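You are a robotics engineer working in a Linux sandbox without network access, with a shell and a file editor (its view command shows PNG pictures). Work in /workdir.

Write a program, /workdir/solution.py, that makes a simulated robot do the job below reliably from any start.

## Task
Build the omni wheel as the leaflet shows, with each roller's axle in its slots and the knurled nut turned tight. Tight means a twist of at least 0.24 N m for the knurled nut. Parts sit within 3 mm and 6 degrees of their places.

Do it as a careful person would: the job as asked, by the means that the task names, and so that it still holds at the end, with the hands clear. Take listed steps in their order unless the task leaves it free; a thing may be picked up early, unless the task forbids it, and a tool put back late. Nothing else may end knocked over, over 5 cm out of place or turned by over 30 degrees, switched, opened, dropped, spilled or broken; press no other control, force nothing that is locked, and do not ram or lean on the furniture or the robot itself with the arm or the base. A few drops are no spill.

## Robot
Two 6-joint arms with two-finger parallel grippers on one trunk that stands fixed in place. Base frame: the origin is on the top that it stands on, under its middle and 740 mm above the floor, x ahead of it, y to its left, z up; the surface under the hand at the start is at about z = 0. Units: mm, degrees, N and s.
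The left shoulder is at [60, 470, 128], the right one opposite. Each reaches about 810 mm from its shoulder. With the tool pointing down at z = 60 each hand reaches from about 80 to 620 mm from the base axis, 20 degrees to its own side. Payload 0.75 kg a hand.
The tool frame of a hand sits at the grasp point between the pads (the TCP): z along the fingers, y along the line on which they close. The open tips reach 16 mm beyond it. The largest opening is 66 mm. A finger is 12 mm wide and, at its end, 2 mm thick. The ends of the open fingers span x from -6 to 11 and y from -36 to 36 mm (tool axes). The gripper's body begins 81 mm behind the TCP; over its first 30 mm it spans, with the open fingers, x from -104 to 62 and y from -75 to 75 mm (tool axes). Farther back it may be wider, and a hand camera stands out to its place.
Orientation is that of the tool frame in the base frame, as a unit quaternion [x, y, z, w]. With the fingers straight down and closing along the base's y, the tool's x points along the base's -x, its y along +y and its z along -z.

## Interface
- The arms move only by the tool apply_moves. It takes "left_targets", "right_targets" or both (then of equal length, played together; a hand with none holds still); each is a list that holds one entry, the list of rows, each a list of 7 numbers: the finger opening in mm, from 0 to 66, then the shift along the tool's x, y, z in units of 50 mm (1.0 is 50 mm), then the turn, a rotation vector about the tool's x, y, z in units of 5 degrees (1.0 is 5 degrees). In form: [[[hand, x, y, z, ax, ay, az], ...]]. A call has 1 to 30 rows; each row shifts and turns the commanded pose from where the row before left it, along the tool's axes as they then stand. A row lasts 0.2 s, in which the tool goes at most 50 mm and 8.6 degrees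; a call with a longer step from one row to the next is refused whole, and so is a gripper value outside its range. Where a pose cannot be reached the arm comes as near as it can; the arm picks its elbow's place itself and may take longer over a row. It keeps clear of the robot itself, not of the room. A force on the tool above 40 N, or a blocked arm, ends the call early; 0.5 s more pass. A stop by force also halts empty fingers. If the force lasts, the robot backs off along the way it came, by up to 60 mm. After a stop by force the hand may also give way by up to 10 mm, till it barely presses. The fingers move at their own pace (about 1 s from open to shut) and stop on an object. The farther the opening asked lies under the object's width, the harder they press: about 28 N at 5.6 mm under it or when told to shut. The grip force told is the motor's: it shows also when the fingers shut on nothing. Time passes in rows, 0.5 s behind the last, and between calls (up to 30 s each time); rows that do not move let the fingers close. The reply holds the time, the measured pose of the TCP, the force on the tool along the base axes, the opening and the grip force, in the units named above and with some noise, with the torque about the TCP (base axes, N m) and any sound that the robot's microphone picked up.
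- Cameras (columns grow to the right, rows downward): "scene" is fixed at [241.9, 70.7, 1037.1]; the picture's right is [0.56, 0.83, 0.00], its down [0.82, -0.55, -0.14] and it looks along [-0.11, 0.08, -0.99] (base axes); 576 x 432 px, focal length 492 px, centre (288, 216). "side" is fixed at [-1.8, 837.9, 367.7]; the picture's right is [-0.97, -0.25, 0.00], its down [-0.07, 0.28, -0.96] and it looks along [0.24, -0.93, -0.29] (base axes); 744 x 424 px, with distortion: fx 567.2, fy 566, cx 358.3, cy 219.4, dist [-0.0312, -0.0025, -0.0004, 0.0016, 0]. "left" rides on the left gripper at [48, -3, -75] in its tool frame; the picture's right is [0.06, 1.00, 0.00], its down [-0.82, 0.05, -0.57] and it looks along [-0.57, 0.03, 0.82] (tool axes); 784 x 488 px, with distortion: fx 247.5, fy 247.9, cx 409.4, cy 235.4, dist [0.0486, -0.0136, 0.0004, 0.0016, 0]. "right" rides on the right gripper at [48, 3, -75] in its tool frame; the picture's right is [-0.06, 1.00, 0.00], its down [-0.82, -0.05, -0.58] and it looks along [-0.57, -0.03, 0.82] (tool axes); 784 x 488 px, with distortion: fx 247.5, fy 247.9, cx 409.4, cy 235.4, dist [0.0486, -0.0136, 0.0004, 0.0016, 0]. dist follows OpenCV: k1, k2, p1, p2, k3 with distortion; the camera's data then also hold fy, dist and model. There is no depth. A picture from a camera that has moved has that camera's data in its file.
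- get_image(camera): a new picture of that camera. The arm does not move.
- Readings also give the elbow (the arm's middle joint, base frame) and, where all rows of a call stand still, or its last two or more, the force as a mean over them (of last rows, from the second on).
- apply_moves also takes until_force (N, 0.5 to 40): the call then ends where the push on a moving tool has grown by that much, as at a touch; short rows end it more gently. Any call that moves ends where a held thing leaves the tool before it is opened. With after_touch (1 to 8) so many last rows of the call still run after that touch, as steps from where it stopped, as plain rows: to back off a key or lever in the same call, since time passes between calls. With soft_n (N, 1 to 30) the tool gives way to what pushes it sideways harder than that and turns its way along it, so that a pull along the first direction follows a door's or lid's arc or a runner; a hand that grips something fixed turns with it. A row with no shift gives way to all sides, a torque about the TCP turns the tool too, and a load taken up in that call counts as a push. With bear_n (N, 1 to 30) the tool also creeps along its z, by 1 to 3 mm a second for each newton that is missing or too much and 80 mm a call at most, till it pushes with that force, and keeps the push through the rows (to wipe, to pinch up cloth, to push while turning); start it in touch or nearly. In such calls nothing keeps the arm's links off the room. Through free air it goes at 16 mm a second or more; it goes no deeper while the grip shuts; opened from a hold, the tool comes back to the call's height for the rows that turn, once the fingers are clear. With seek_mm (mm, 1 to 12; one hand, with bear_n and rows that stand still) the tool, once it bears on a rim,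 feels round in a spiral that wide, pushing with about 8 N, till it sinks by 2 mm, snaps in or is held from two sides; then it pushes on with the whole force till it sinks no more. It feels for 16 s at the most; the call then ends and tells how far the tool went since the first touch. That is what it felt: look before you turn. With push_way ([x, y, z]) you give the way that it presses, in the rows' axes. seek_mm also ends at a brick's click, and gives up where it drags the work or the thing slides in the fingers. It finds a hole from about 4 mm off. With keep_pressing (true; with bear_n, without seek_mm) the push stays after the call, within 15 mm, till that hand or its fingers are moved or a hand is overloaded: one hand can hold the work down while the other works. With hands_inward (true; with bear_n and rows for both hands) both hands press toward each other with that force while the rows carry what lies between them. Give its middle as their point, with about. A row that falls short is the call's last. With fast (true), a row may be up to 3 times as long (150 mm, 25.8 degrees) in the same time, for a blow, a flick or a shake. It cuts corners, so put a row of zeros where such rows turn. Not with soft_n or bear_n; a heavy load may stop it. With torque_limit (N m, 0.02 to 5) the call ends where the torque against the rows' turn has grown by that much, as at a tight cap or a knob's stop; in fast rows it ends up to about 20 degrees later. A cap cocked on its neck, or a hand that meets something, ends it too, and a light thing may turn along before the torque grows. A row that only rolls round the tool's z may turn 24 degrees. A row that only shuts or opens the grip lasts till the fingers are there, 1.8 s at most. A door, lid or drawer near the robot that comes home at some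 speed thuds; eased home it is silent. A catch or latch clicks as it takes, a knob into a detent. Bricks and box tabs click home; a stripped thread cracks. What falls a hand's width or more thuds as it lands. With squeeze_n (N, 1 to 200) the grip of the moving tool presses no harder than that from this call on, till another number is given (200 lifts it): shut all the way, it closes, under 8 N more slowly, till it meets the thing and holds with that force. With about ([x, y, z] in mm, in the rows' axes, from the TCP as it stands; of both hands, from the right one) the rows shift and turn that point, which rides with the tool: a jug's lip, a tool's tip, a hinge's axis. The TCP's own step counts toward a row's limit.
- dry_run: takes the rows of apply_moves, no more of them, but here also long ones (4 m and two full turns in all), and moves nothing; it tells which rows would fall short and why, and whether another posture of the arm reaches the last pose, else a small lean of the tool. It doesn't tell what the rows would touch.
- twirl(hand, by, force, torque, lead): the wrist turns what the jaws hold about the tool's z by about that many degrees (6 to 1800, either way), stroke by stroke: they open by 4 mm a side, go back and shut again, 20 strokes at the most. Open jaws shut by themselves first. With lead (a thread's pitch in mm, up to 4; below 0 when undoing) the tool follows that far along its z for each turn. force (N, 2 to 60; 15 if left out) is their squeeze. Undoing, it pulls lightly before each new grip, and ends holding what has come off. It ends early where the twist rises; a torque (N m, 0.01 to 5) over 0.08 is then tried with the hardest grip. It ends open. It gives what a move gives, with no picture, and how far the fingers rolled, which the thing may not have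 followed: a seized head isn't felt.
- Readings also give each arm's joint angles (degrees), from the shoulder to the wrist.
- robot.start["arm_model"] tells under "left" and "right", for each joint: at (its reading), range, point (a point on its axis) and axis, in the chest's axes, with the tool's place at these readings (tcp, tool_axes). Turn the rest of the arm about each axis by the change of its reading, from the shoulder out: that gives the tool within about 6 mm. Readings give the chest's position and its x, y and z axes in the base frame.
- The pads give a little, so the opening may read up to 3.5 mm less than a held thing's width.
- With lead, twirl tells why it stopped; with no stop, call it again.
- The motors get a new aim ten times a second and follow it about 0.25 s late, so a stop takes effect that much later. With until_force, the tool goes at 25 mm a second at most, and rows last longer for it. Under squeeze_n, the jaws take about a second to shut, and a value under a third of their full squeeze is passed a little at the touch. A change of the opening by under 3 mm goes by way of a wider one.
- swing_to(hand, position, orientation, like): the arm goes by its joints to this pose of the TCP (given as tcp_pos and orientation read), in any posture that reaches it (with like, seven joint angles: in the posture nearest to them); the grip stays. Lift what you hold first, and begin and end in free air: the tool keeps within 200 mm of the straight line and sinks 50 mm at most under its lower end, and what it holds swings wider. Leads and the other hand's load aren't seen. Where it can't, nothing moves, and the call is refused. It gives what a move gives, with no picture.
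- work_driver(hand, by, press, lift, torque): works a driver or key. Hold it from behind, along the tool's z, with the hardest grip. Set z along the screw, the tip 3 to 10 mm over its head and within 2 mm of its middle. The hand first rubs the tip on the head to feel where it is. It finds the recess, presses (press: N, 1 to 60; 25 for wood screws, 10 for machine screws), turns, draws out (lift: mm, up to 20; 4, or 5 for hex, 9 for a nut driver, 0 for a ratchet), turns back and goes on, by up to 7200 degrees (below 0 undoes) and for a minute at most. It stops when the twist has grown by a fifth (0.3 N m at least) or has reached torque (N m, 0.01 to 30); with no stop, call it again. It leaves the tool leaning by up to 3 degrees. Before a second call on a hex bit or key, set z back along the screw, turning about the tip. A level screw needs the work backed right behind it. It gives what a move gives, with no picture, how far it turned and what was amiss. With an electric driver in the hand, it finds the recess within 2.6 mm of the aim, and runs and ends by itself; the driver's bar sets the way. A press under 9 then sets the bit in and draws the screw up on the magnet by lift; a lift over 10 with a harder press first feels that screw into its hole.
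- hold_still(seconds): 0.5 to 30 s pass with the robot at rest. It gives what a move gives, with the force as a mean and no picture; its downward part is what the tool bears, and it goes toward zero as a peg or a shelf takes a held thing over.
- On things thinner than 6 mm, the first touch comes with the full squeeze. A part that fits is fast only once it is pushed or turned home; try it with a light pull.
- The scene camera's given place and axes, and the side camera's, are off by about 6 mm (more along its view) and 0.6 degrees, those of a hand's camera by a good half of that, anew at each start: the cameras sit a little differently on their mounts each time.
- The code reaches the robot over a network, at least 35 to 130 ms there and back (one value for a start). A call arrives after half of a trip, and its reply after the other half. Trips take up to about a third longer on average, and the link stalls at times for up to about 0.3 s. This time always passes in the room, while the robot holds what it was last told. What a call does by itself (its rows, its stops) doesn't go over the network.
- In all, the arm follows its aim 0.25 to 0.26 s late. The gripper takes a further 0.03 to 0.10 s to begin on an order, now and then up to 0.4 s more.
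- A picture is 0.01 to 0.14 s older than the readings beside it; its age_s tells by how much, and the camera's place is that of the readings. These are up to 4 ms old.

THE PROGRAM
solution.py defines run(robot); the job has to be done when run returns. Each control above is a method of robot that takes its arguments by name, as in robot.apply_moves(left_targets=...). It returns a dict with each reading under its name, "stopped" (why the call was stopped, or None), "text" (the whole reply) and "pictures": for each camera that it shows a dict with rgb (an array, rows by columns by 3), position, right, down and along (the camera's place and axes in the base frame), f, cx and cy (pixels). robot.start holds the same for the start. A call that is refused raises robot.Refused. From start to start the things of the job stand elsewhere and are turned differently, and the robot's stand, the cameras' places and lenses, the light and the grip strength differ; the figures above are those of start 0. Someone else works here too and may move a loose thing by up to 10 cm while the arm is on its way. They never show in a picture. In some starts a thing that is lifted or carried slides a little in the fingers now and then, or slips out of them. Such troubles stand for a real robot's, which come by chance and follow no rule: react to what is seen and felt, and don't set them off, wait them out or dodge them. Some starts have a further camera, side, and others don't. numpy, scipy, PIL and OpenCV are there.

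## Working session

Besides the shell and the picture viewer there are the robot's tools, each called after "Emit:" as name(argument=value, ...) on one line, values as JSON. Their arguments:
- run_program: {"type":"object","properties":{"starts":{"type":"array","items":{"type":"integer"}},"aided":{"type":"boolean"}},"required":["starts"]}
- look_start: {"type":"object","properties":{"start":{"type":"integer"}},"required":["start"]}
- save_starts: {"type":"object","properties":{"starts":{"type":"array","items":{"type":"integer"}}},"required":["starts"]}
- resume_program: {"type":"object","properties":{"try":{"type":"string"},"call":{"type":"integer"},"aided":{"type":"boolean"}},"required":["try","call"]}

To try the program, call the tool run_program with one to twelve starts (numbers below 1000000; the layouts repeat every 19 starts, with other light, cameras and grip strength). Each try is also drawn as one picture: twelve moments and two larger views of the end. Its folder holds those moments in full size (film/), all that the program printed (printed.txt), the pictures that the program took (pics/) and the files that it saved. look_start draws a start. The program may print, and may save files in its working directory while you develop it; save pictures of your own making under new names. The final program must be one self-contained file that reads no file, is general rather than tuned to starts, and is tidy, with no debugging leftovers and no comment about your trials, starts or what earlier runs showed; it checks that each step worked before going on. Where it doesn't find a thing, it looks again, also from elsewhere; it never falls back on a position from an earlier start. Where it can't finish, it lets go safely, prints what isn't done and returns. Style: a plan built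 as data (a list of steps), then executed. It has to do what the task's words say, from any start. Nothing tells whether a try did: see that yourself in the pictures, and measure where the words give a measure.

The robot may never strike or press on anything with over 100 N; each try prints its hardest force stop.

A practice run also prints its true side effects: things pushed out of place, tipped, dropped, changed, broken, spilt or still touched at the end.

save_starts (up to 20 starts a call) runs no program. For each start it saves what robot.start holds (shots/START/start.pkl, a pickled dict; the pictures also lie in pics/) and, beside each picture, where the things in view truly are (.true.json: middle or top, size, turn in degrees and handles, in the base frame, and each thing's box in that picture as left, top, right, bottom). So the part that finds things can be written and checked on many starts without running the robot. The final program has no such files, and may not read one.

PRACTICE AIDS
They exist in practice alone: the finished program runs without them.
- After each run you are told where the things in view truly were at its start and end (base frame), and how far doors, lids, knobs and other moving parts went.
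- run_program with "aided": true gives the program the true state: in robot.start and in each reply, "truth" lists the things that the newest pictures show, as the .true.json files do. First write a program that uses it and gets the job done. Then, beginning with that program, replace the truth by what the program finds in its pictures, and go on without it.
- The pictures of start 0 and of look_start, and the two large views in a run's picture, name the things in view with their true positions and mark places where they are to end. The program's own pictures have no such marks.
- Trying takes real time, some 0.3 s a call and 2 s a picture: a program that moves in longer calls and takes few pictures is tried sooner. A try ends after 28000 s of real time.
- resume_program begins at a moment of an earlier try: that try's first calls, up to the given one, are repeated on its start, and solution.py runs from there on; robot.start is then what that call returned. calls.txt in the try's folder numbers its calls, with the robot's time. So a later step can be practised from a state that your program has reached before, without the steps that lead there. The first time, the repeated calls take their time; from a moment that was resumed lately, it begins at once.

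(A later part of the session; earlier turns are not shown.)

View /tmp/a.png

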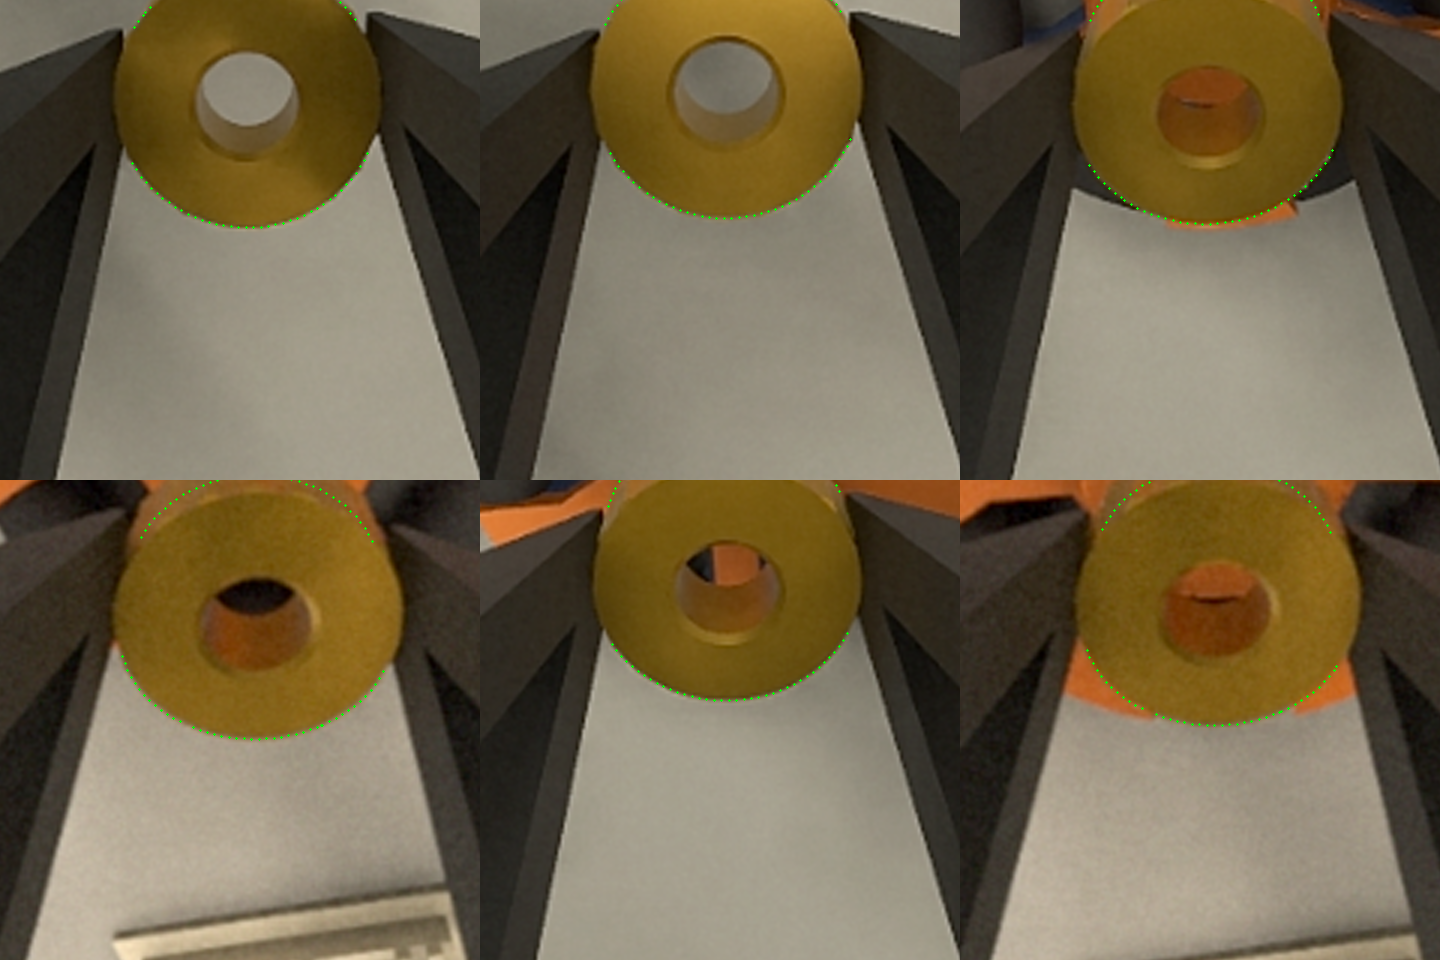

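```bash
cd /workdir; ls; wc -l src/*
```

```text
build.py
dev
pics
runs
shots
solution.py
src
start0
v
  173 src/a_geometry.py
  308 src/b_vision.py
  162 src/c_search.py
  178 src/d_room.py
  291 src/e_arm.py
  369 src/f_bench.py
  469 src/g_job.py
   36 src/h_plan.py
 1986 total
```

```bash
cd /workdir; cat src/f_bench.py
```

```text
# ---------------------------------------------------------------------------- the bench

PARKED = (0.0, 210.0, 250.0, 0.0, 0.0, 0.0)
# Radius and roll of the hand; rolled round, its camera looks back at the arm's foot.
SEARCH_VIEWS = [(DRAWN_IN, 0), (420, 0), (DRAWN_IN, 150)]


class Bench:
    """What lies where on the table, and how the arms get about, pick up and put down in it."""

    def __init__(self, robot):
        self.robot = robot
        self.arms = left, right = Arm(robot, "left"), Arm(robot, "right")
        left.partner, right.partner = right, left
        self.leaflet, self.bin, self.scene_error = None, [], np.zeros(3)
        self.parts, self.empty_places, self.failed_holds = [], [], []
        self.seated, self.covered, self.nut_height = set(), False, None
        self.inspected, self.wariness = False, 1.0

    # ------------------------------------------------------------------------ what is where

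    def known(self, kind):
        return [part for part in self.parts if part.kind is kind]

    def forget(self, parts):
        self.empty_places += [part.pose for part in parts]
        self.parts = [part for part in self.parts if part not in parts]

    @property
    def hub(self):
        """The lower hub's pose."""
        return next((part.pose for part in self.known(A_LOWER_HUB)), None)

    @hub.setter
    def hub(self, T):
        part = Part(A_LOWER_HUB, flat(T if self.hub is None else like(T, self.hub)))
        self.parts = [other for other in self.parts if other.kind is not A_LOWER_HUB] + [part]

    def fixtures(self):
        leaflet = [] if self.leaflet is None else [placed(LEAFLET_BALLS, self.leaflet)]
        return np.vstack([ROBOT_BALLS, WALL_BALLS, *leaflet, *(rod((x, y, 15), (x, y, 115), 18) for x, y in self.bin)])

    def obstacles(self, *but):
        """All that stands on the table, but for these parts and kinds of parts."""
        parts = [part for part in self.parts if part not in but and part.kind not in but]
        if any(part.kind is A_LOWER_HUB for part in parts):
            parts += [Part(A_ROLLER, self.hub @ slot(k)) for k in self.seated]
            parts += [Part(AN_UPPER_HUB, self.hub @ shift(z=UPPER_SEAT))] if self.covered else []
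            parts += [Part(A_NUT, self.hub @ shift(z=self.nut_height))] if self.nut_height else []
        return np.vstack([self.fixtures()] + [placed(part.kind.balls, part.pose) for part in parts])

    def nearest(self, T):
        return min(self.arms, key=lambda arm: to_polar(arm.side, T)[1])

    # ------------------------------------------------------------------------ looking

    def notice(self, picture, middle, reach):
        """Brings the parts within reach of middle up to date; returns those that the picture shows."""
        if self.leaflet is not None:
            picture.hide(LEAFLET, self.leaflet, 2)
        where = picture, middle, reach
        hub = None if self.covered else find_hub(picture, A_LOWER_HUB.shape, middle, reach)
        if not hub and len(self.seated) == 6 and not self.inspected:
            hub = find_hub(picture, WHEEL, middle, reach, UPPER_SEAT)
        if hub:
            moved = self.inspected and apart(hub.pose, self.hub) > 10
            self.hub = hub.pose
            if moved:
                raise Setback("the lower hub is not where it was")
        holder = find_holder(*where)
        fits = [(A_HOLDER, holder)]
        if not self.covered:
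            fits.append((AN_UPPER_HUB, find_hub(picture, UPPER_HUB, middle, reach)
                         or find_hub(picture, UPPER_HUB, middle, reach, UPPER_SEAT)))
            fits += [(A_ROLLER, fit) for fit in find_rollers(*where) if self.may_be_loose_roller(picture, fit)]
        if not self.nut_height:
            fits.append((A_NUT, find_nut(*where)))
        holder = next((found.pose for found in (holder, *self.known(A_HOLDER)) if found), None)
        seen = [Part(kind, lying(kind, fit.pose, picture.camera[:3, 3], holder)) for kind, fit in fits if fit]

        def outdated(part):
            if part.kind is not A_ROLLER:
                return any(new.kind is part.kind for new in seen)
            in_view = picture.at(carry(part.pose, floor_grid((0, 0), 20, 0, 10)), "light")[0].all()
            return (in_view and norm(part.pose[:2, 3] - middle) < reach
                    or any(new.kind is A_ROLLER and apart(new.pose, part.pose) < 18 for new in seen))

        self.parts = seen + [part for part in self.parts if not outdated(part)]
        return seen + (self.known(A_LOWER_HUB) if hub else [])

    def may_be_loose_roller(self, picture, fit):
        """Sorts out the rollers in their slots, and dark patches on the robot or beyond the arms' reach."""
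        place, fixtures = fit.pose[:3, 3], self.fixtures()
        distance = norm(place - picture.camera[:3, 3])
        if distance > 250 and (fit.share < 0.5 + 0.22 * self.wariness
                               or light_round(picture, fit.pose) < (0.75 if distance > 600 else 0.5) * self.wariness
                               or any(apart(fit.pose, T) < 20 for T in self.empty_places)):
            return False
        if self.hub is not None and any(apart(fit.pose, self.hub @ slot(k)) < 16 for k in self.seated):
            return False
        return (place[0] > -160 and 110 < to_polar(self.nearest(fit.pose).side, fit.pose)[1] < 660
                and (np.linalg.norm(fixtures[:, :3] - place, axis=1) - fixtures[:, 3]).min() > 0)

    def overlook(self):
        """Parks both arms and takes in the whole table with the scene camera."""
        for arm in self.arms:
            self.park(arm)
        picture = Picture(self.robot.get_image(camera="scene")["pictures"]["scene"])
        picture.camera = shift(*self.scene_error) @ picture.camera
        for arm in self.arms:
            if arm.load:
                picture.hide(arm.load.shape, arm.pose @ arm.held, 8)
        leaflet = find_leaflet(picture)
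        self.leaflet = self.leaflet if leaflet is None else leaflet
        self.bin = find_bin(picture) or find_bin(self.arms[0].look())
        return self.notice(picture, TABLE_MIDDLE, TABLE_REACH)

    def search(self, kind):
        """Looks for a part: with the scene camera, then with the hands' cameras from all over the table."""
        seen = self.overlook()
        for (radius, roll), arm, swing in itertools.product(SEARCH_VIEWS, self.arms, (15, 50, 80, 110)):
            if any(part.kind is kind for part in seen) and (self.leaflet is not None or radius > DRAWN_IN):
                return
            T = from_polar(arm.side, (SIGN[arm.side] * swing, radius, 230, 0, 0, roll))
            if reaches(arm.side, T) and clearance(T, WIDE, self.obstacles()) >= 25:
                self.travel(arm, T)
                picture = arm.look()
                if self.leaflet is None:
                    self.leaflet = find_leaflet(picture)
                seen += self.notice(picture, carry(T, (-50, 0, 0))[:2], 190)
        if not any(part.kind is kind for part in seen):
            self.empty_places, self.wariness = [], 0.6 * self.wariness
            raise Setback("no %s is to be seen" % kind.name)

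    def viewpoint(self, arm, T, roll, height, ahead=0.0, aside=0.0, room=15.0):
        """A pose from which the hand's camera looks at T: as asked, else nearer the shoulder or higher."""
        swing, radius = to_polar(arm.side, T)[:2]
        obstacles = self.obstacles()
        for lift, pull in sorted(itertools.product((0, 35, 70), range(0, 260, 20)), key=sum):
            view = from_polar(arm.side, (swing, radius - pull, height + lift, 0, 0, roll)) @ shift(ahead, aside)
            if reaches(arm.side, view, 3) and clearance(view, WIDE, obstacles, arm.load) >= room:
                return view
        raise Setback("the %s hand cannot get a view" % arm.side)

    def see_load(self, arm, picture):
        """Finds where the part sits in the fingers, as it may have slid, and hides it from further fits."""
        best = Fit(None)
        turns = [ry(0), ry(12), ry(-12), rz(12), rz(-12)]
        for (x, z), turn in itertools.product(((0, 0), (0, 4), (4, 2), (-4, 2)), turns):
            guess = arm.pose @ pose(turn, (x, 0, z)) @ arm.held
            best = max(best, fit_shape(picture, arm.load.shape, guess, arm.load.play, (8, 5, 3, 2)), key=lambda f: f.count)
            if best.good(30, 0.85):
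                break
        if not best.good(25, 0.55):
            raise Setback("the %s is not to be seen in the fingers" % arm.load.name)
        arm.held = inv(arm.pose) @ best.pose
        picture.hide(arm.load.shape, best.pose, 2)

    # ------------------------------------------------------------------------ moving

    def move(self, arm, goal):
        """Takes the hand to a pose by a clear way."""
        obstacles = self.obstacles()
        for _ in range(3):
            if not arm.in_step():
                arm.resume()
            legs = route(arm.side, arm.pose, goal, lambda T: clearance(T, arm.grip, obstacles, arm.load))
            arm.follow([arm.joints(T) for poses in legs for T in poses] or [arm.q], rest=1)
            if arm.in_step():
                return
        raise Setback("the %s arm does not follow" % arm.side)

    def travel(self, arm, goal):
        """Moves one hand once the other is out of the way."""
        self.park(arm.partner)
        self.move(arm, goal)

    def draw_up(self, arm):
        """Draws a hand that is down among the parts back along its fingers."""
        short = (110 if arm.load else 80) - arm.pose[2, 3]
        if short > 0:
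            arm.back_off(25, max(short - 25, 1))

    def is_parked(self, arm):
        return norm(arm.pose[:3, 3] - from_polar(arm.side, PARKED)[:3, 3]) < 30

    def park(self, arm):
        """As long as the leaflet's place is unknown, the hand is first drawn in."""
        if self.is_parked(arm):
            return
        if self.leaflet is None:
            swing = to_polar(arm.side, arm.pose)[0]
            self.move(arm, from_polar(arm.side, (swing, drawn_in(swing), *PARKED[2:5], arm.roll)))
        self.move(arm, from_polar(arm.side, PARKED))

    # ------------------------------------------------------------------------ picking up and putting down

    def best_hold(self, arm, part, obstacles, limit=np.inf):
        """The cheapest hold on a part, as a pose in the room, that the arm reaches with room for the hand."""
        obstacles = obstacles[np.linalg.norm(obstacles[:, :2] - part.pose[:2, 3], axis=1) - obstacles[:, 3] < 300]
        best, floor = None, part.kind.shape.lowest(part.pose) + part.kind.floor
        for hold in part.kind.holds:
            if hold.cost >= limit:
                break
            tool = part.pose @ hold.tool
            hover = tool @ shift(z=-HOVER)
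            if not (tilt(tool) < STEEPEST and lowest_tip(tool, hold.opening) >= floor
                    and reaches(arm.side, hover) and reaches(arm.side, tool)):
                continue
            gap = min(clearance(hover, WIDE, obstacles),
                      *(clearance(tool @ shift(z=-back), hold.opening, obstacles) for back in (0, 8, 20, 40)))
            cost = (hold.cost + 1.5 * max(0.0, 4 - gap) + abs(inverse(arm.side, tool)[5]) / 400
                    + 3 * sum(apart(tool, T) < 5 and turn_between(tool, T) < 8 for T in self.failed_holds))
            if gap > -2.5 and cost < limit:
                best, limit = hold._replace(cost=cost, tool=tool), cost
        return best

    def likely_hold(self, arm, part):
        """A hold for a part whose neighbours may only be roughly known."""
        hold = self.best_hold(arm, part, self.obstacles(part))
        if hold:
            return hold
        hold = self.best_hold(arm, part, self.fixtures())
        return hold and hold._replace(cost=hold.cost + 20)

    @contextmanager
    def trying(self, hold):
        """A hold that ends in a setback costs more from then on."""
        self.failed_holds.append(hold.tool)
        yield
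        self.failed_holds.pop()

    def hover(self, arm, hold):
        arm.grip = WIDE
        with self.trying(hold):
            self.travel(arm, hold.tool @ shift(z=-HOVER))

    def approach(self, arm, part):
        """Hovers over a part and sees it and its neighbours afresh; returns it with the hold to take."""
        hold = self.likely_hold(arm, part)
        for _ in range(3):
            if not hold:
                break
            self.hover(arm, hold)
            expected, before = part, hold.tool
            seen = self.notice(arm.look(), expected.pose[:2, 3], 120)
            part = min((new for new in seen if new.kind is expected.kind), default=None,
                       key=lambda new: apart(new.pose, expected.pose))
            if not part or apart(part.pose, expected.pose) > 30:
                self.forget([expected])
                raise Setback("the %s is not where it was" % expected.kind.name)
            if part.pose[:3, 0] @ expected.pose[:3, 0] < 0:
                part.pose = part.pose @ pose(rz(180))
            hold = self.best_hold(arm, part, self.obstacles(part))
            if hold and apart(hold.tool, before) < 12 and turn_between(hold.tool, before) < 12:
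                break
        if not hold:
            raise Setback("the %s hand has no room to grip the %s" % (arm.side, part.kind.name))
        return part, hold

    def take(self, arm, part, lift=HOVER):
        """Picks up a part and sees how it sits in the fingers."""
        part, hold = self.approach(arm, part)

        def above(height):
            return hold.tool @ shift(z=-height)

        with self.trying(hold):
            for _ in range(3):
                if norm(arm.miss(hold.tool)[:2]) > 4 or turn_between(arm.pose, hold.tool) > 1.5:
                    self.hover(arm, hold)
                arm.grip = hold.opening
                arm.lower(above, 38)
                if arm.descend(above, (31, 25, 20, 13, 6, 0), 20, (hold.opening - hold.width) / 2 - 0.5):
                    break
                if arm.miss(hold.tool)[2] > -17:
                    raise Setback("the fingers do not get down to the %s" % part.kind.name)
                arm.back_off(25, 20)
            else:
                raise Setback("the fingers do not get round the %s" % part.kind.name)
            if not arm.set_grip(hold.width - 7.5, hold.width):
                raise Setback("the fingers did not close on the %s" % part.kind.name)
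            arm.load, arm.held = part.kind, squared(inv(arm.pose) @ part.pose, part.kind)
            self.parts.remove(part)
            arm.back_off(min(lift, 25), max(lift - 25, 1))
            if not arm.grips(hold.width):
                raise Setback("the %s has slipped out" % arm.load.name)
            self.see_load(arm, arm.look())

    def put_down(self, arm, T, lift=HOVER):
        """Lays the part in the hand on the table at the pose T."""
        def above(height):
            return shift(z=height) @ setting_down(arm, T)

        self.travel(arm, above(lift))
        self.see_load_if_visible(arm)
        arm.lower(above, 16)
        arm.descend(above, (9, 4, 0))
        part = Part(arm.load, T)
        arm.let_go(12)
        self.parts.append(part)
        arm.back_off(25, HOVER - 25)
        return part

    def see_load_if_visible(self, arm):
        with suppress(Setback):
            self.see_load(arm, arm.look())

    def lay_aside(self, arm, takers, *reserved):
        """Lays the part in the hand on a free spot where one of these arms gets a plain hold on it."""
        kind, obstacles = arm.load, np.vstack([self.obstacles(), *reserved])
        low = obstacles[obstacles[:, 2] - obstacles[:, 3] < 50]
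        spots = [spot for spot in floor_grid(TABLE_MIDDLE, 320, kind.rest, 20).reshape(-1, 3) if 80 < spot[0] < 450
                 and any(norm(spot[:2] - shoulder(taker.side)[:2]) < 530 for taker in takers)]
        for spot in sorted(spots, key=lambda spot: norm(spot[:2] - arm.pose[:2, 3])):
            if (np.linalg.norm(low[:, :2] - spot[:2], axis=1) - low[:, 3]).min() < kind.bulk[0] + 25:
                continue
            for turn in sorted(range(-150, 181, 30), key=abs):
                T = pose(rz(heading(arm.pose @ arm.held) + turn), spot)
                way = [shift(z=height) @ setting_down(arm, T) for height in (0, HOVER)]
                if (all(reaches(arm.side, tool, 3) and clearance(tool, WIDE, obstacles) > 10 for tool in way)
                        and any(self.best_hold(taker, Part(kind, T), obstacles, 1.0) for taker in takers)):
                    return self.put_down(arm, T)
        raise Setback("there is no free spot for the %s" % kind.name)

    def fetch(self, kind, fitters):
        """Gets a part of this kind into the hand of one of these arms, by way of the table if need be.

        Parts that lie in the way at the hub come first, then those that only one arm can take.
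        """
        if not self.known(kind):
            self.search(kind)
        choices = []
        for part in self.known(kind):
            costs = {arm: hold.cost for arm in self.arms for hold in [self.likely_hold(arm, part)] if hold}
            plain = [arm for arm, cost in costs.items() if cost < PLAIN]
            choices += [((apart(part.pose, self.hub) > 100, not (arm in plain and arm in fitters), len(plain),
                          round(cost / PLAIN) - (arm in fitters), self.is_parked(arm), apart(part.pose, self.hub)), arm, part)
                        for arm, cost in costs.items()]
        if not choices or not fitters:
            self.forget(self.known(kind))
            raise Setback("no %s is within reach" % kind.name)
        _, arm, part = min(choices, key=lambda choice: choice[0])
        self.take(arm, part)
        if arm not in fitters:
            part = self.lay_aside(arm, fitters)
            arm = arm.partner
            self.take(arm, part)
        return arm


def squared(held, kind):
    """How closing fingers set a part that lay so in the tool's frame: in their middle, a roller square to them."""
    if kind is A_ROLLER and abs(wrap(heading(held), 90)) < 20:
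        held = pose(rz(-wrap(heading(held), 90)) @ held[:3, :3], held[:3, 3])
    return shift(y=-carry(held, kind.shape.middle)[1]) @ held


def setting_down(arm, T):
    """The tool's pose that lays its load at T; if the hand cannot lean so far, the load is set on its edge to tip over."""
    way = (T @ inv(arm.held))[:3, 2]
    excess = math.degrees(math.acos(np.clip(-way[2], -1, 1))) - STEEPEST
    if excess > 0:
        axis = np.cross(UP, way)
        T = pose(Rotation.from_rotvec(excess * axis / norm(axis), degrees=True).as_matrix() @ T[:3, :3], T[:3, 3])
        T[2, 3] -= arm.load.shape.lowest(T)
    return T @ inv(arm.held)
```

```bash
cd /workdir; cat src/g_job.py src/h_plan.py
```

```text
# ---------------------------------------------------------------------------- the job

# Views of the lower hub that tell the joints' offsets apart: roll, height, shift along the tool's x and y.
CALIBRATION_VIEWS = [(90, 140, 0, -90), (90, 140, 0, 40), (0, 150, 0, 90), (0, 150, 0, -90), (-90, 140, 0, 0), (0, 80, 0, 0)]
SLOT_OPENING, NUT_OPENING, NUT_GRIP = 33.0, 56.0, 26.0
STROKE, STROKE_PRESS, SNUG_TWIST = 150.0, 10.0, 0.15
# Twists beyond the wrist's own friction, in N m, with a margin over the 0.24 asked for; the roll that is free for them.
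FULL_TWIST, ENOUGH_TWIST, TWIST_ROOM, LAST_ROLL = 0.39, 0.31, 27.0, 164.0
HELPER_LEANS, HELPER_PRESS = (54.0, 50.0), 20.0


class Job(Bench):
    """The steps of the plan; each ends by checking what it has done."""

    def __init__(self, robot):
        super().__init__(robot)
        self.troubled = self.surveyed = self.calibrated = self.rollers_checked = self.snug = False
        self.stroke_press, self.twists = STROKE_PRESS, []

    # ------------------------------------------------------------------------ getting ready, also after a setback

    def set_back(self):
        self.troubled = True
        self.surveyed = self.inspected = self.rollers_checked = False

    def free_hands(self):
        """Lays down what a hand still holds and draws the hands up from the table."""
        for arm in self.arms:
            if arm.opening < arm.grip + 2:
                arm.load = None
            elif not arm.load:
                arm.let_go(8)
            self.draw_up(arm)
        for arm in self.arms:
            if arm.load:
                self.see_load_if_visible(arm)
                self.overlook()
                self.lay_aside(arm, self.arms)
        self.troubled = False

    def give_up(self):
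        """Leaves the hands empty and clear, as far as that can be done gently."""
        with suppress(Setback, self.robot.Refused):
            self.free_hands()
        for arm in self.arms:
            with suppress(Setback, self.robot.Refused):
                if arm.load:
                    self.put_down(arm, flat(arm.pose @ arm.held, arm.load.rest))
                self.park(arm)

    def survey(self):
        self.search(A_LOWER_HUB)
        self.surveyed = True

    def calibrate(self):
        """Learns how the cameras sit and how far the joints' readings are off."""
        for arm, roll in itertools.product(self.arms, (0, 70, -70, 140, -140)):
            if arm.mount_share < 0.92:
                self.travel(arm, from_polar(arm.side, (SIGN[arm.side] * 20, drawn_in(20), *PARKED[2:5], roll)))
                arm.calibrate_mount()
        if any(arm.mount_share < 0.75 for arm in self.arms):
            raise Setback("the fingers are not to be seen")
        before, views, hub = self.hub, [], self.hub
        for arm in self.arms:
            for view in CALIBRATION_VIEWS:
                self.travel(arm, self.viewpoint(arm, hub, *view, room=25))
                fit = find_hub(arm.look(), LOWER_HUB, hub[:2, 3], 70)
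                if fit and fit.good(60, 0.6):
                    views.append((arm, arm.q, inv(arm.pose) @ fit.pose))
                    hub = calibrate_joints(self.arms, views)
            if sum(view[0] is arm for view in views) < 4:
                raise Setback("the %s camera does not see the lower hub well" % arm.side)
        self.scene_error += hub[:3, 3] - before[:3, 3]
        self.search(A_LOWER_HUB)
        if apart(self.hub, hub) > 6:
            self.scene_error[:] = 0
            raise Setback("the lower hub is not where it was")
        self.calibrated = True

    def inspect(self):
        """Sees how far the wheel is built, from further sides while in doubt; an upper hub that lies askew is taken off."""
        arm, doubtful = self.nearest(self.hub), set(range(6))
        arm.grip = WIDE
        for roll in (0, 120, -120):
            self.travel(arm, self.viewpoint(arm, self.hub, roll, 105, -15))
            picture = arm.look()
            top = find_hub(picture, WHEEL, self.hub[:2, 3], 40, UPPER_SEAT)
            lies_on_top = bool(top) and top.pose[2, 3] > UPPER_SEAT / 2
            self.covered = lies_on_top and (is_seated_upper_hub(top.pose) or bool(self.nut_height))
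            if self.covered:
                self.hub, self.seated, doubtful = top.pose, set(range(6)), set()
                self.see_nut(picture)
                self.notice(picture, self.hub[:2, 3], 100)
            elif not lies_on_top:
                doubtful = self.see_slots(picture, doubtful)
            if not doubtful:
                break
        if lies_on_top and not self.covered:
            self.take(arm, Part(AN_UPPER_HUB, top.pose))
            self.lay_aside(arm, self.arms)
            self.seated.clear()
            return
        self.parts += [Part(A_ROLLER, self.hub @ slot(k)) for k in doubtful
                       if all(apart(part.pose, self.hub @ slot(k)) > 18 for part in self.known(A_ROLLER))]
        self.inspected, self.rollers_checked = True, len(self.seated) == 6

    def see_slots(self, picture, slots):
        """Checks these slots of the open hub; returns those that are neither empty nor known to hold a seated roller."""
        fit = find_hub(picture, A_LOWER_HUB.shape, self.hub[:2, 3], 40)
        if not fit:
            raise Setback("the lower hub is not where it was")
        self.hub, self.nut_height = fit.pose, None
        seats = {k: like(fit.pose, self.hub) @ slot(k) for k in slots}
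        empty = {k for k in slots if is_empty(picture, seats[k])}
        self.seated = (self.seated | {k for k in slots if is_seated_roller(picture, seats[k])}) - empty
        self.notice(picture, self.hub[:2, 3], 100)
        return slots - empty - self.seated

    # ------------------------------------------------------------------------ the lower hub

    def seats(self, arm, hub, held, obstacles, spare=0.0):
        """For each open slot that the arm can lay a roller into, held so: the roller's pose in the hub's frame."""
        seats = {}
        for k, turn in itertools.product(set(range(6)) - self.seated, (0, 180)):
            tool = hub @ slot(k) @ pose(rz(turn)) @ inv(held)
            if (tilt(tool) < 12 and abs(wrap(heading(held), 180)) < 10 and lowest_tip(tool, SLOT_OPENING) > 0.5
                    and all(reaches(arm.side, T, spare) and clearance(T, SLOT_OPENING, obstacles) > spare - 0.5
                            for T in (tool, shift(z=25) @ tool, shift(z=55) @ tool))):
                seats.setdefault(k, []).append((abs(inverse(arm.side, tool)[5]), turn))
        return {k: slot(k) @ pose(rz(min(turns)[1])) for k, turns in seats.items()}

    def open_slots(self, arm, hub, spare=0.0):
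        return set(self.seats(arm, hub, inv(A_ROLLER.holds[0].tool), self.obstacles(A_LOWER_HUB, A_ROLLER), spare))

    def over_axis(self, arm, hub, roll, tip):
        """The upright tool on the wheel's axis with its fingertips at this height."""
        return from_polar(arm.side, (*to_polar(arm.side, hub)[:2], tip + TIP, 0, 0, roll))

    def workers(self, hub, spare=0.0):
        """The arms that can turn their hand freely over the wheel's axis, nearest first."""
        fixtures = self.fixtures()
        return [arm for arm in sorted(self.arms, key=lambda arm: to_polar(arm.side, hub)[1])
                if all(reaches(arm.side, T, spare) and clearance(T, NUT_OPENING, fixtures) > 5 + spare
                       for roll in range(-150, 151, 30) for tip in (40, 85) for T in [self.over_axis(arm, hub, roll, tip)])]

    def suits(self, hub, spare=0.0):
        """Whether the rest of the wheel can be built with the lower hub at this pose."""
        workers = self.workers(hub, spare)
        return (bool(workers) and all(self.nearest(part.pose) in workers for part in self.known(AN_UPPER_HUB))
                and len(self.seated.union(*(self.open_slots(arm, hub, spare) for arm in self.arms))) == 6)

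    def has_room(self):
        return self.covered or self.suits(self.hub)

    def move_hub(self):
        """Carries the lower hub by its bolt to the nearest place that suits."""
        arm, hub = self.nearest(self.hub), self.hub
        others = self.obstacles(A_LOWER_HUB, A_ROLLER)
        others = others[others[:, 2] - others[:, 3] < 50]
        rollers = [part.pose for part in self.known(A_ROLLER)]

        def cost(T):
            return apart(T, hub) + 40 * sum(apart(T, roller) < HUB_RADIUS + 30 for roller in rollers)

        sites = [pose(rz(heading(hub) + turn), place) for turn in (0, 20, -20)
                 for place in floor_grid(hub[:2, 3], 180, 0, 10).reshape(-1, 3)]
        site = next((T for T in sorted(sites, key=cost)
                     if (np.linalg.norm(others[:, :2] - T[:2, 3], axis=1) - others[:, 3]).min() > HUB_RADIUS + 20
                     and reaches(arm.side, self.over_axis(arm, T, 0, 85)) and self.suits(T, 3)), None)
        if site is None:
            raise Setback("there is no better place for the lower hub")
        for part in self.known(A_ROLLER):
            if apart(site, part.pose) < HUB_RADIUS + 30:
                taker = self.nearest(part.pose)
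                self.take(taker, part)
                self.lay_aside(taker, self.arms, placed(A_LOWER_HUB.balls, site))
                return
        self.inspected = False
        self.take(arm, self.known(A_LOWER_HUB)[0], 32)
        self.put_down(arm, like(site, arm.pose @ arm.held), 32)

    def see_hub(self, arm):
        """Fits the part in the hand and the lower hub, which must be about where it was."""
        picture = arm.look()
        self.see_load(arm, picture)
        self.hub = self.fit_hub(picture, self.seated)

    def fit_hub(self, picture, filled):
        """The pose of the lower hub, with rollers in these slots, as the picture shows it."""
        shape = with_rollers(LOWER_HUB, filled)
        fit = fit_near(picture, shape, self.hub, (3, 3, 1, 0.5, 0.5, 3), 5)
        if not fit.good(40, 0.6):
            rough = find_hub(picture, A_LOWER_HUB.shape, self.hub[:2, 3], 30)
            fit = fit_near(picture, shape, flat(like(rough.pose, self.hub)), (3, 3, 1, 0.5, 0.5, 3), 3) if rough else fit
        if not fit.good(40, 0.6):
            raise Setback("the lower hub is not where it was")
        return fit.pose

    # ------------------------------------------------------------------------ the rollers

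    def add_roller(self):
        """Lays a roller into its slots; one that sits askew in the fingers is laid aside to be gripped anew."""
        fitters = [arm for arm in self.arms if self.open_slots(arm, self.hub)]
        arm = self.fetch(A_ROLLER, fitters)

        def above(height):
            return shift(z=height) @ self.hub @ seats[k] @ inv(arm.held)

        for _ in range(5):
            seats = self.seats(arm, self.hub, arm.held, self.obstacles())
            if not seats:
                self.lay_aside(arm, fitters)
                return
            k = max(seats, key=lambda k: to_polar(arm.partner.side, self.hub @ seats[k])[1])
            self.travel(arm, above(55))
            self.see_hub(arm)
            if norm(arm.miss(above(55))) > 9 or turn_between(arm.pose, above(55)) > 3:
                continue
            arm.lower(above, 30)
            self.see_hub(arm)
            if (k in self.seats(arm, self.hub, arm.held, self.obstacles(), -1) and turn_between(arm.pose, above(30)) < 5
                    and arm.descend(above, (24, 19, 15, 11, 7.5, 3.5, 0.3), 15)):
                break
            arm.back_off(25, max(arm.miss(above(55))[2] - 25, 1))
            self.see_load(arm, arm.look())
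        else:
            raise Setback("the roller's axle does not go into its slots")
        arm.let_go(SLOT_OPENING - arm.opening)
        arm.back_off(25, 35)
        picture = arm.look()
        self.hub = hub = self.fit_hub(picture, self.seated | {k})
        if not is_seated_roller(picture, hub @ slot(k)):
            raise Setback("the roller's axle is not seen to be in its slots")
        self.seated.add(k)

    # ------------------------------------------------------------------------ the upper hub

    def add_upper_hub(self):
        """Lowers the upper hub over the bolt with its gaps over the rollers."""
        workers = self.workers(self.hub)
        arm = self.fetch(AN_UPPER_HUB, workers)
        if tilt(arm.held) > 5:
            self.lay_aside(arm, workers)
            return
        seat = min((pose(rz(60 * k), (0, 0, UPPER_SEAT)) for k in range(6)),
                   key=lambda T: abs(abs(inverse(arm.side, self.hub @ T @ inv(arm.held))[5]) - 90))

        def above(height):
            return shift(z=height) @ self.hub @ seat @ inv(arm.held)

        obstacles = self.obstacles()
        for _ in range(4):
            self.travel(arm, max((above(58) @ shift(y=aside) for aside in (95, -95)),
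                                 key=lambda T: (reaches(arm.side, T), clearance(T, arm.grip, obstacles, arm.load) > 10,
                                                -to_polar(arm.side, T)[1])))
            self.see_hub(arm)
            self.travel(arm, above(62))
            arm.lower(above, 50)
            self.see_load(arm, arm.look())
            if arm.descend(above, (45, 41, 37, 33, 29, 24, 17, 11, 7, 3, -0.3), 33, 1.0):
                break
            arm.back_off(25, max(UPPER_SEAT + 35 - (arm.pose @ arm.held)[2, 3], 1))
        else:
            self.seated.clear()
            raise Setback("the upper hub does not go down between the rollers")
        arm.let_go(14)
        arm.back_off(25, 35)
        top = find_hub(arm.look(), WHEEL, self.hub[:2, 3], 20, UPPER_SEAT)
        if not (top and is_seated_upper_hub(top.pose)):
            raise Setback("the upper hub is not seated")
        self.hub, self.covered = top.pose, True

    # ------------------------------------------------------------------------ the nut

    def see_wheel(self, picture):
        """Fits the covered wheel, which may have turned a little with the nut."""
        top = self.hub @ shift(z=UPPER_SEAT)
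        guess = best_guess(picture, WHEEL, top, [top @ pose(rz(turn)) for turn in range(-30, 30, 3)])
        fit = fit_near(picture, WHEEL, guess, (3, 3, 2, 0.5, 0.5, 5), 5)
        if not (fit.good(50, 0.55) and is_seated_upper_hub(fit.pose, 4.5)):
            raise Setback("the wheel is not where it was")
        self.hub = fit.pose
        picture.camera = shift(z=UPPER_SEAT - fit.pose[2, 3]) @ picture.camera

    def see_nut(self, picture):
        """Measures how high the nut sits on the bolt."""
        fit = max((fit_shape(picture, NUT, self.hub @ shift(z=z), (2, 2, 4, 1, 1, 0.01), (6, 4, 3, 2))
                   for z in np.linspace(NUT_SEAT, BOLT_TOP, 3)), key=lambda fit: fit.count)
        on_bolt = fit.good(25, 0.5) and apart(fit.pose, self.hub) < 2.5
        self.nut_height = fit.pose[2, 3] if on_bolt else None
        if not on_bolt or self.nut_height > NUT_SEAT + 2:
            self.snug, self.twists = False, []

    def see_wheel_and_nut(self, arm):
        picture = arm.look()
        free = picture.hidden.copy()
        picture.hide(NUT, self.hub @ shift(z=self.nut_height), 6)
        self.see_wheel(picture)
        picture.hidden = free
        self.see_nut(picture)
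        if not self.nut_height:
            raise Setback("the nut is not on the bolt")

    def start_nut(self):
        """Sets the nut on the bolt's end and gives it its first stroke."""
        workers = self.workers(self.hub) or [self.nearest(self.hub)]
        arm = self.fetch(A_NUT, workers)

        def above(height):
            return self.over_axis(arm, self.hub, -STROKE, BOLT_TOP + height - TIP) @ shift(*-arm.held[:3, 3])

        def sits_straight():
            return tilt(arm.held) < 4 and norm(arm.held[:2, 3]) < 4.5

        def look():
            picture = arm.look()
            self.see_load(arm, picture)
            self.see_wheel(picture)

        for _ in range(5):
            if not sits_straight():
                self.lay_aside(arm, workers)
                return
            self.travel(arm, above(38))
            look()
            arm.lower(above, 19)
            look()
            if sits_straight() and (arm.descend(above, (14, 10, 6.5, 3.5, -0.5), 3.5, 1.1) or arm.miss(above(0))[2] > -2):
                break
            arm.back_off(20, 1)
        else:
            raise Setback("the nut does not get onto the bolt")
        arm.load, self.nut_height = None, BOLT_TOP
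        self.stroke(arm)

    def stroke(self, arm):
        """Turns the gripped nut with a light push till the wrist or the nut stops; tells whether the nut did."""
        arm.press(self.stroke_press)
        stopped = arm.turn(STROKE - arm.roll, torque_limit=SNUG_TWIST)
        arm.press(0)
        arm.set_grip(NUT_OPENING)
        self.see_wheel_and_nut(arm)
        return stopped

    def around_nut(self, arm, roll, back=0.0):
        """Brings the open fingers round the nut at this roll, clear of the upper hub."""
        def above(height):
            return self.over_axis(arm, self.hub, roll, max(NUT_SEAT + 6, self.nut_height + 3) + height) @ shift(-back)

        if apart(arm.pose, self.hub) < 7 and arm.pose[2, 3] < 72:
            arm.turn(roll - arm.roll)
        else:
            self.draw_up(arm)
            arm.grip = WIDE
            self.travel(arm, above(45))
            arm.grip = NUT_OPENING
        for _ in range(5):
            self.see_wheel_and_nut(arm)
            x, y, z = arm.miss(above(0))
            if math.hypot(x, y) < 1.8 and -3.5 < z < 1.2 and tilt(arm.pose) < 3:
                return
            if z > -30:
                arm.glide(above(32), 8)
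            arm.lower(above, 18)
            arm.descend(above, (12, 8, 4.5, 2), 12, 6)
        raise Setback("the fingers do not get round the nut")

    def grip_nut(self, arm, grip):
        if not arm.set_grip(grip, 2 * NUT_RADIUS):
            raise Setback("the fingers did not close on the nut")

    def nut_turner(self):
        return min(self.workers(self.hub) or [self.nearest(self.hub)], key=self.is_parked)

    def run_nut_down(self):
        """Strokes till the nut meets the upper hub; one that jams before that is turned back first."""
        arm, heights = self.nut_turner(), []
        while len(heights) < 4 or heights[-4] - heights[-1] > 1.5:
            self.around_nut(arm, -STROKE)
            self.grip_nut(arm, NUT_GRIP)
            stopped = self.stroke(arm)
            heights.append(self.nut_height)
            if self.nut_height < NUT_SEAT + 1.5 and (stopped or len(heights) > 1 and heights[-2] - heights[-1] < 0.4):
                self.snug = True
                return
            if stopped:
                self.around_nut(arm, STROKE)
                self.grip_nut(arm, NUT_GRIP)
                arm.turn(-STROKE)
                arm.set_grip(NUT_OPENING)
        self.stroke_press += 3
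        raise Setback("the nut does not go down")

    def is_tight(self):
        """The first rounds go for the full twist; if the fingers keep slipping short of it, less will do."""
        return max(self.twists, default=0) >= (FULL_TWIST if len(self.twists) < 3 else ENOUGH_TWIST)

    def tighten(self):
        """One hand holds the wheel down by a spoke while the other twists the nut, in small steps."""
        arm = self.nut_turner()
        facing = wrap(to_polar(arm.side, self.hub)[0] - to_polar(arm.partner.side, self.hub)[0])
        self.around_nut(arm, max(facing - TWIST_ROOM - 4, -LAST_ROLL), 2)
        arm.turn(4, 1.0)
        friction, twist = max(arm.twist, 0.03), 0.0
        self.grip_nut(arm, 0)
        with self.holding_down(arm.partner):
            for _ in range(round((min(facing + TWIST_ROOM, LAST_ROLL) - arm.roll) / 2.5)):
                arm.turn(2.5, 1.0, rest=3)
                if arm.grips(2 * NUT_RADIUS) and lowest_tip(arm.pose, arm.opening) > NUT_SEAT + 2:
                    twist = max(twist, arm.twist - friction)
                if twist >= FULL_TWIST:
                    break
            arm.press(0)
            arm.set_grip(NUT_OPENING)
        self.twists.append(twist)
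        self.see_wheel_and_nut(arm)

    @contextmanager
    def holding_down(self, arm):
        """The shut fingers lean in from their shoulder's side and press on the nearest spoke."""
        place = min((carry(self.hub @ pose(rz(30 + 60 * k)), (51, 0, UPPER_SEAT + 8)) for k in range(6)),
                    key=lambda place: norm(place - shoulder(arm.side)))
        back = (shoulder(arm.side) - place) * [1, 1, 0]
        back /= norm(back)
        obstacles = self.obstacles(A_LOWER_HUB)
        lean = max(HELPER_LEANS, key=lambda lean: min(
            clearance(forward(arm.side, arm.leaning(place, lean) + arm.offsets), 0, obstacles), 8))
        way = [arm.leaning(place + 140 * back + 110 * UP, 0), arm.leaning(place + 60 * back + 80 * UP, lean),
               arm.leaning(place + 22 * UP, lean)]
        arm.grip = 0.0
        self.move(arm, forward(arm.side, way[0] + arm.offsets))
        try:
            for q in way[1:]:
                arm.sweep(q)
            for height in (12, 5, -1, -4):
                arm.creep(np.linspace(arm.q, arm.leaning(place + height * UP, lean), 5)[1:])
            arm.press(HELPER_PRESS)
            if abs(carry(arm.pose, FINGERTIP)[2] - place[2]) > 5:
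                raise Setback("the helping hand has missed the spoke")
            yield
        finally:
            for q in way[::-1]:
                arm.sweep(q)
            arm.grip = WIDE

    def clear_hands(self):
        for arm in self.arms:
            self.draw_up(arm)
            self.park(arm)


def is_empty(picture, seat):
    """Whether the place of a roller is in view and lighter than one."""
    seen, light = picture.at(carry(seat, floor_grid((0, 0), 10, 0)[2:-2]), "light")
    return seen.mean() >= 0.25 and light[seen].mean() > 0.365


def is_seated_roller(picture, seat):
    """Whether a roller lies in line with its slots, and neither end of its axle on their rim."""
    fit = fit_shape(picture, ROLLER, seat, (2, 2, 3, 0.01, 4, 4), (5, 4, 3, 2))
    x, y, z, _, pitch, yaw = to_six(inv(seat) @ fit.pose)
    return (fit.good(15, 0.5) and abs(x) < 2.5 and abs(y) < 2.2 and abs(yaw) < 4
            and z > -3.5 and z + 20 * abs(math.radians(pitch)) < 2.8)


def is_seated_upper_hub(T, slack=2.0):
    return abs(T[2, 3] - UPPER_SEAT - 0.5) < slack and tilt(T) < slack + 0.5


# ---------------------------------------------------------------------------- the plan

Step = namedtuple("Step", "name done action tries")

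PLAN = [
    Step("free the hands", lambda job: not job.troubled, Job.free_hands, 45),
    Step("find the parts", lambda job: job.surveyed, Job.survey, 40),
    Step("calibrate the arms", lambda job: job.calibrated, Job.calibrate, 5),
    Step("look the wheel over", lambda job: job.inspected, Job.inspect, 45),
    Step("give the lower hub room", Job.has_room, Job.move_hub, 9),
    *(Step("lay roller %d in its slots" % count, lambda job, count=count: len(job.seated) >= count, Job.add_roller, 12)
      for count in range(1, 7)),
    Step("check the rollers", lambda job: job.rollers_checked, Job.inspect, 8),
    Step("put on the upper hub", lambda job: job.covered, Job.add_upper_hub, 8),
    Step("start the nut", lambda job: job.nut_height, Job.start_nut, 8),
    Step("run the nut down", lambda job: job.snug, Job.run_nut_down, 6),
    Step("tighten the nut", Job.is_tight, Job.tighten, 8),
    Step("clear the hands", lambda job: all(map(job.is_parked, job.arms)), Job.clear_hands, 4),
]


def run(robot):
    """Always takes the first step that is not done, so whatever a setback has undone is done again."""
    job, tries = Job(robot), Counter()
    while step := next((step for step in PLAN if not step.done(job)), None):
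        tries[step.name] += 1
        if tries[step.name] > step.tries:
            print("Not done: %s, and the steps after it." % step.name)
            job.give_up()
            return
        try:
            step.action(job)
        except (Setback, robot.Refused) as setback:
            print("Setback (%s): %s" % (step.name, setback))
            job.set_back()
    print("The wheel is built and its nut is tight.")
```

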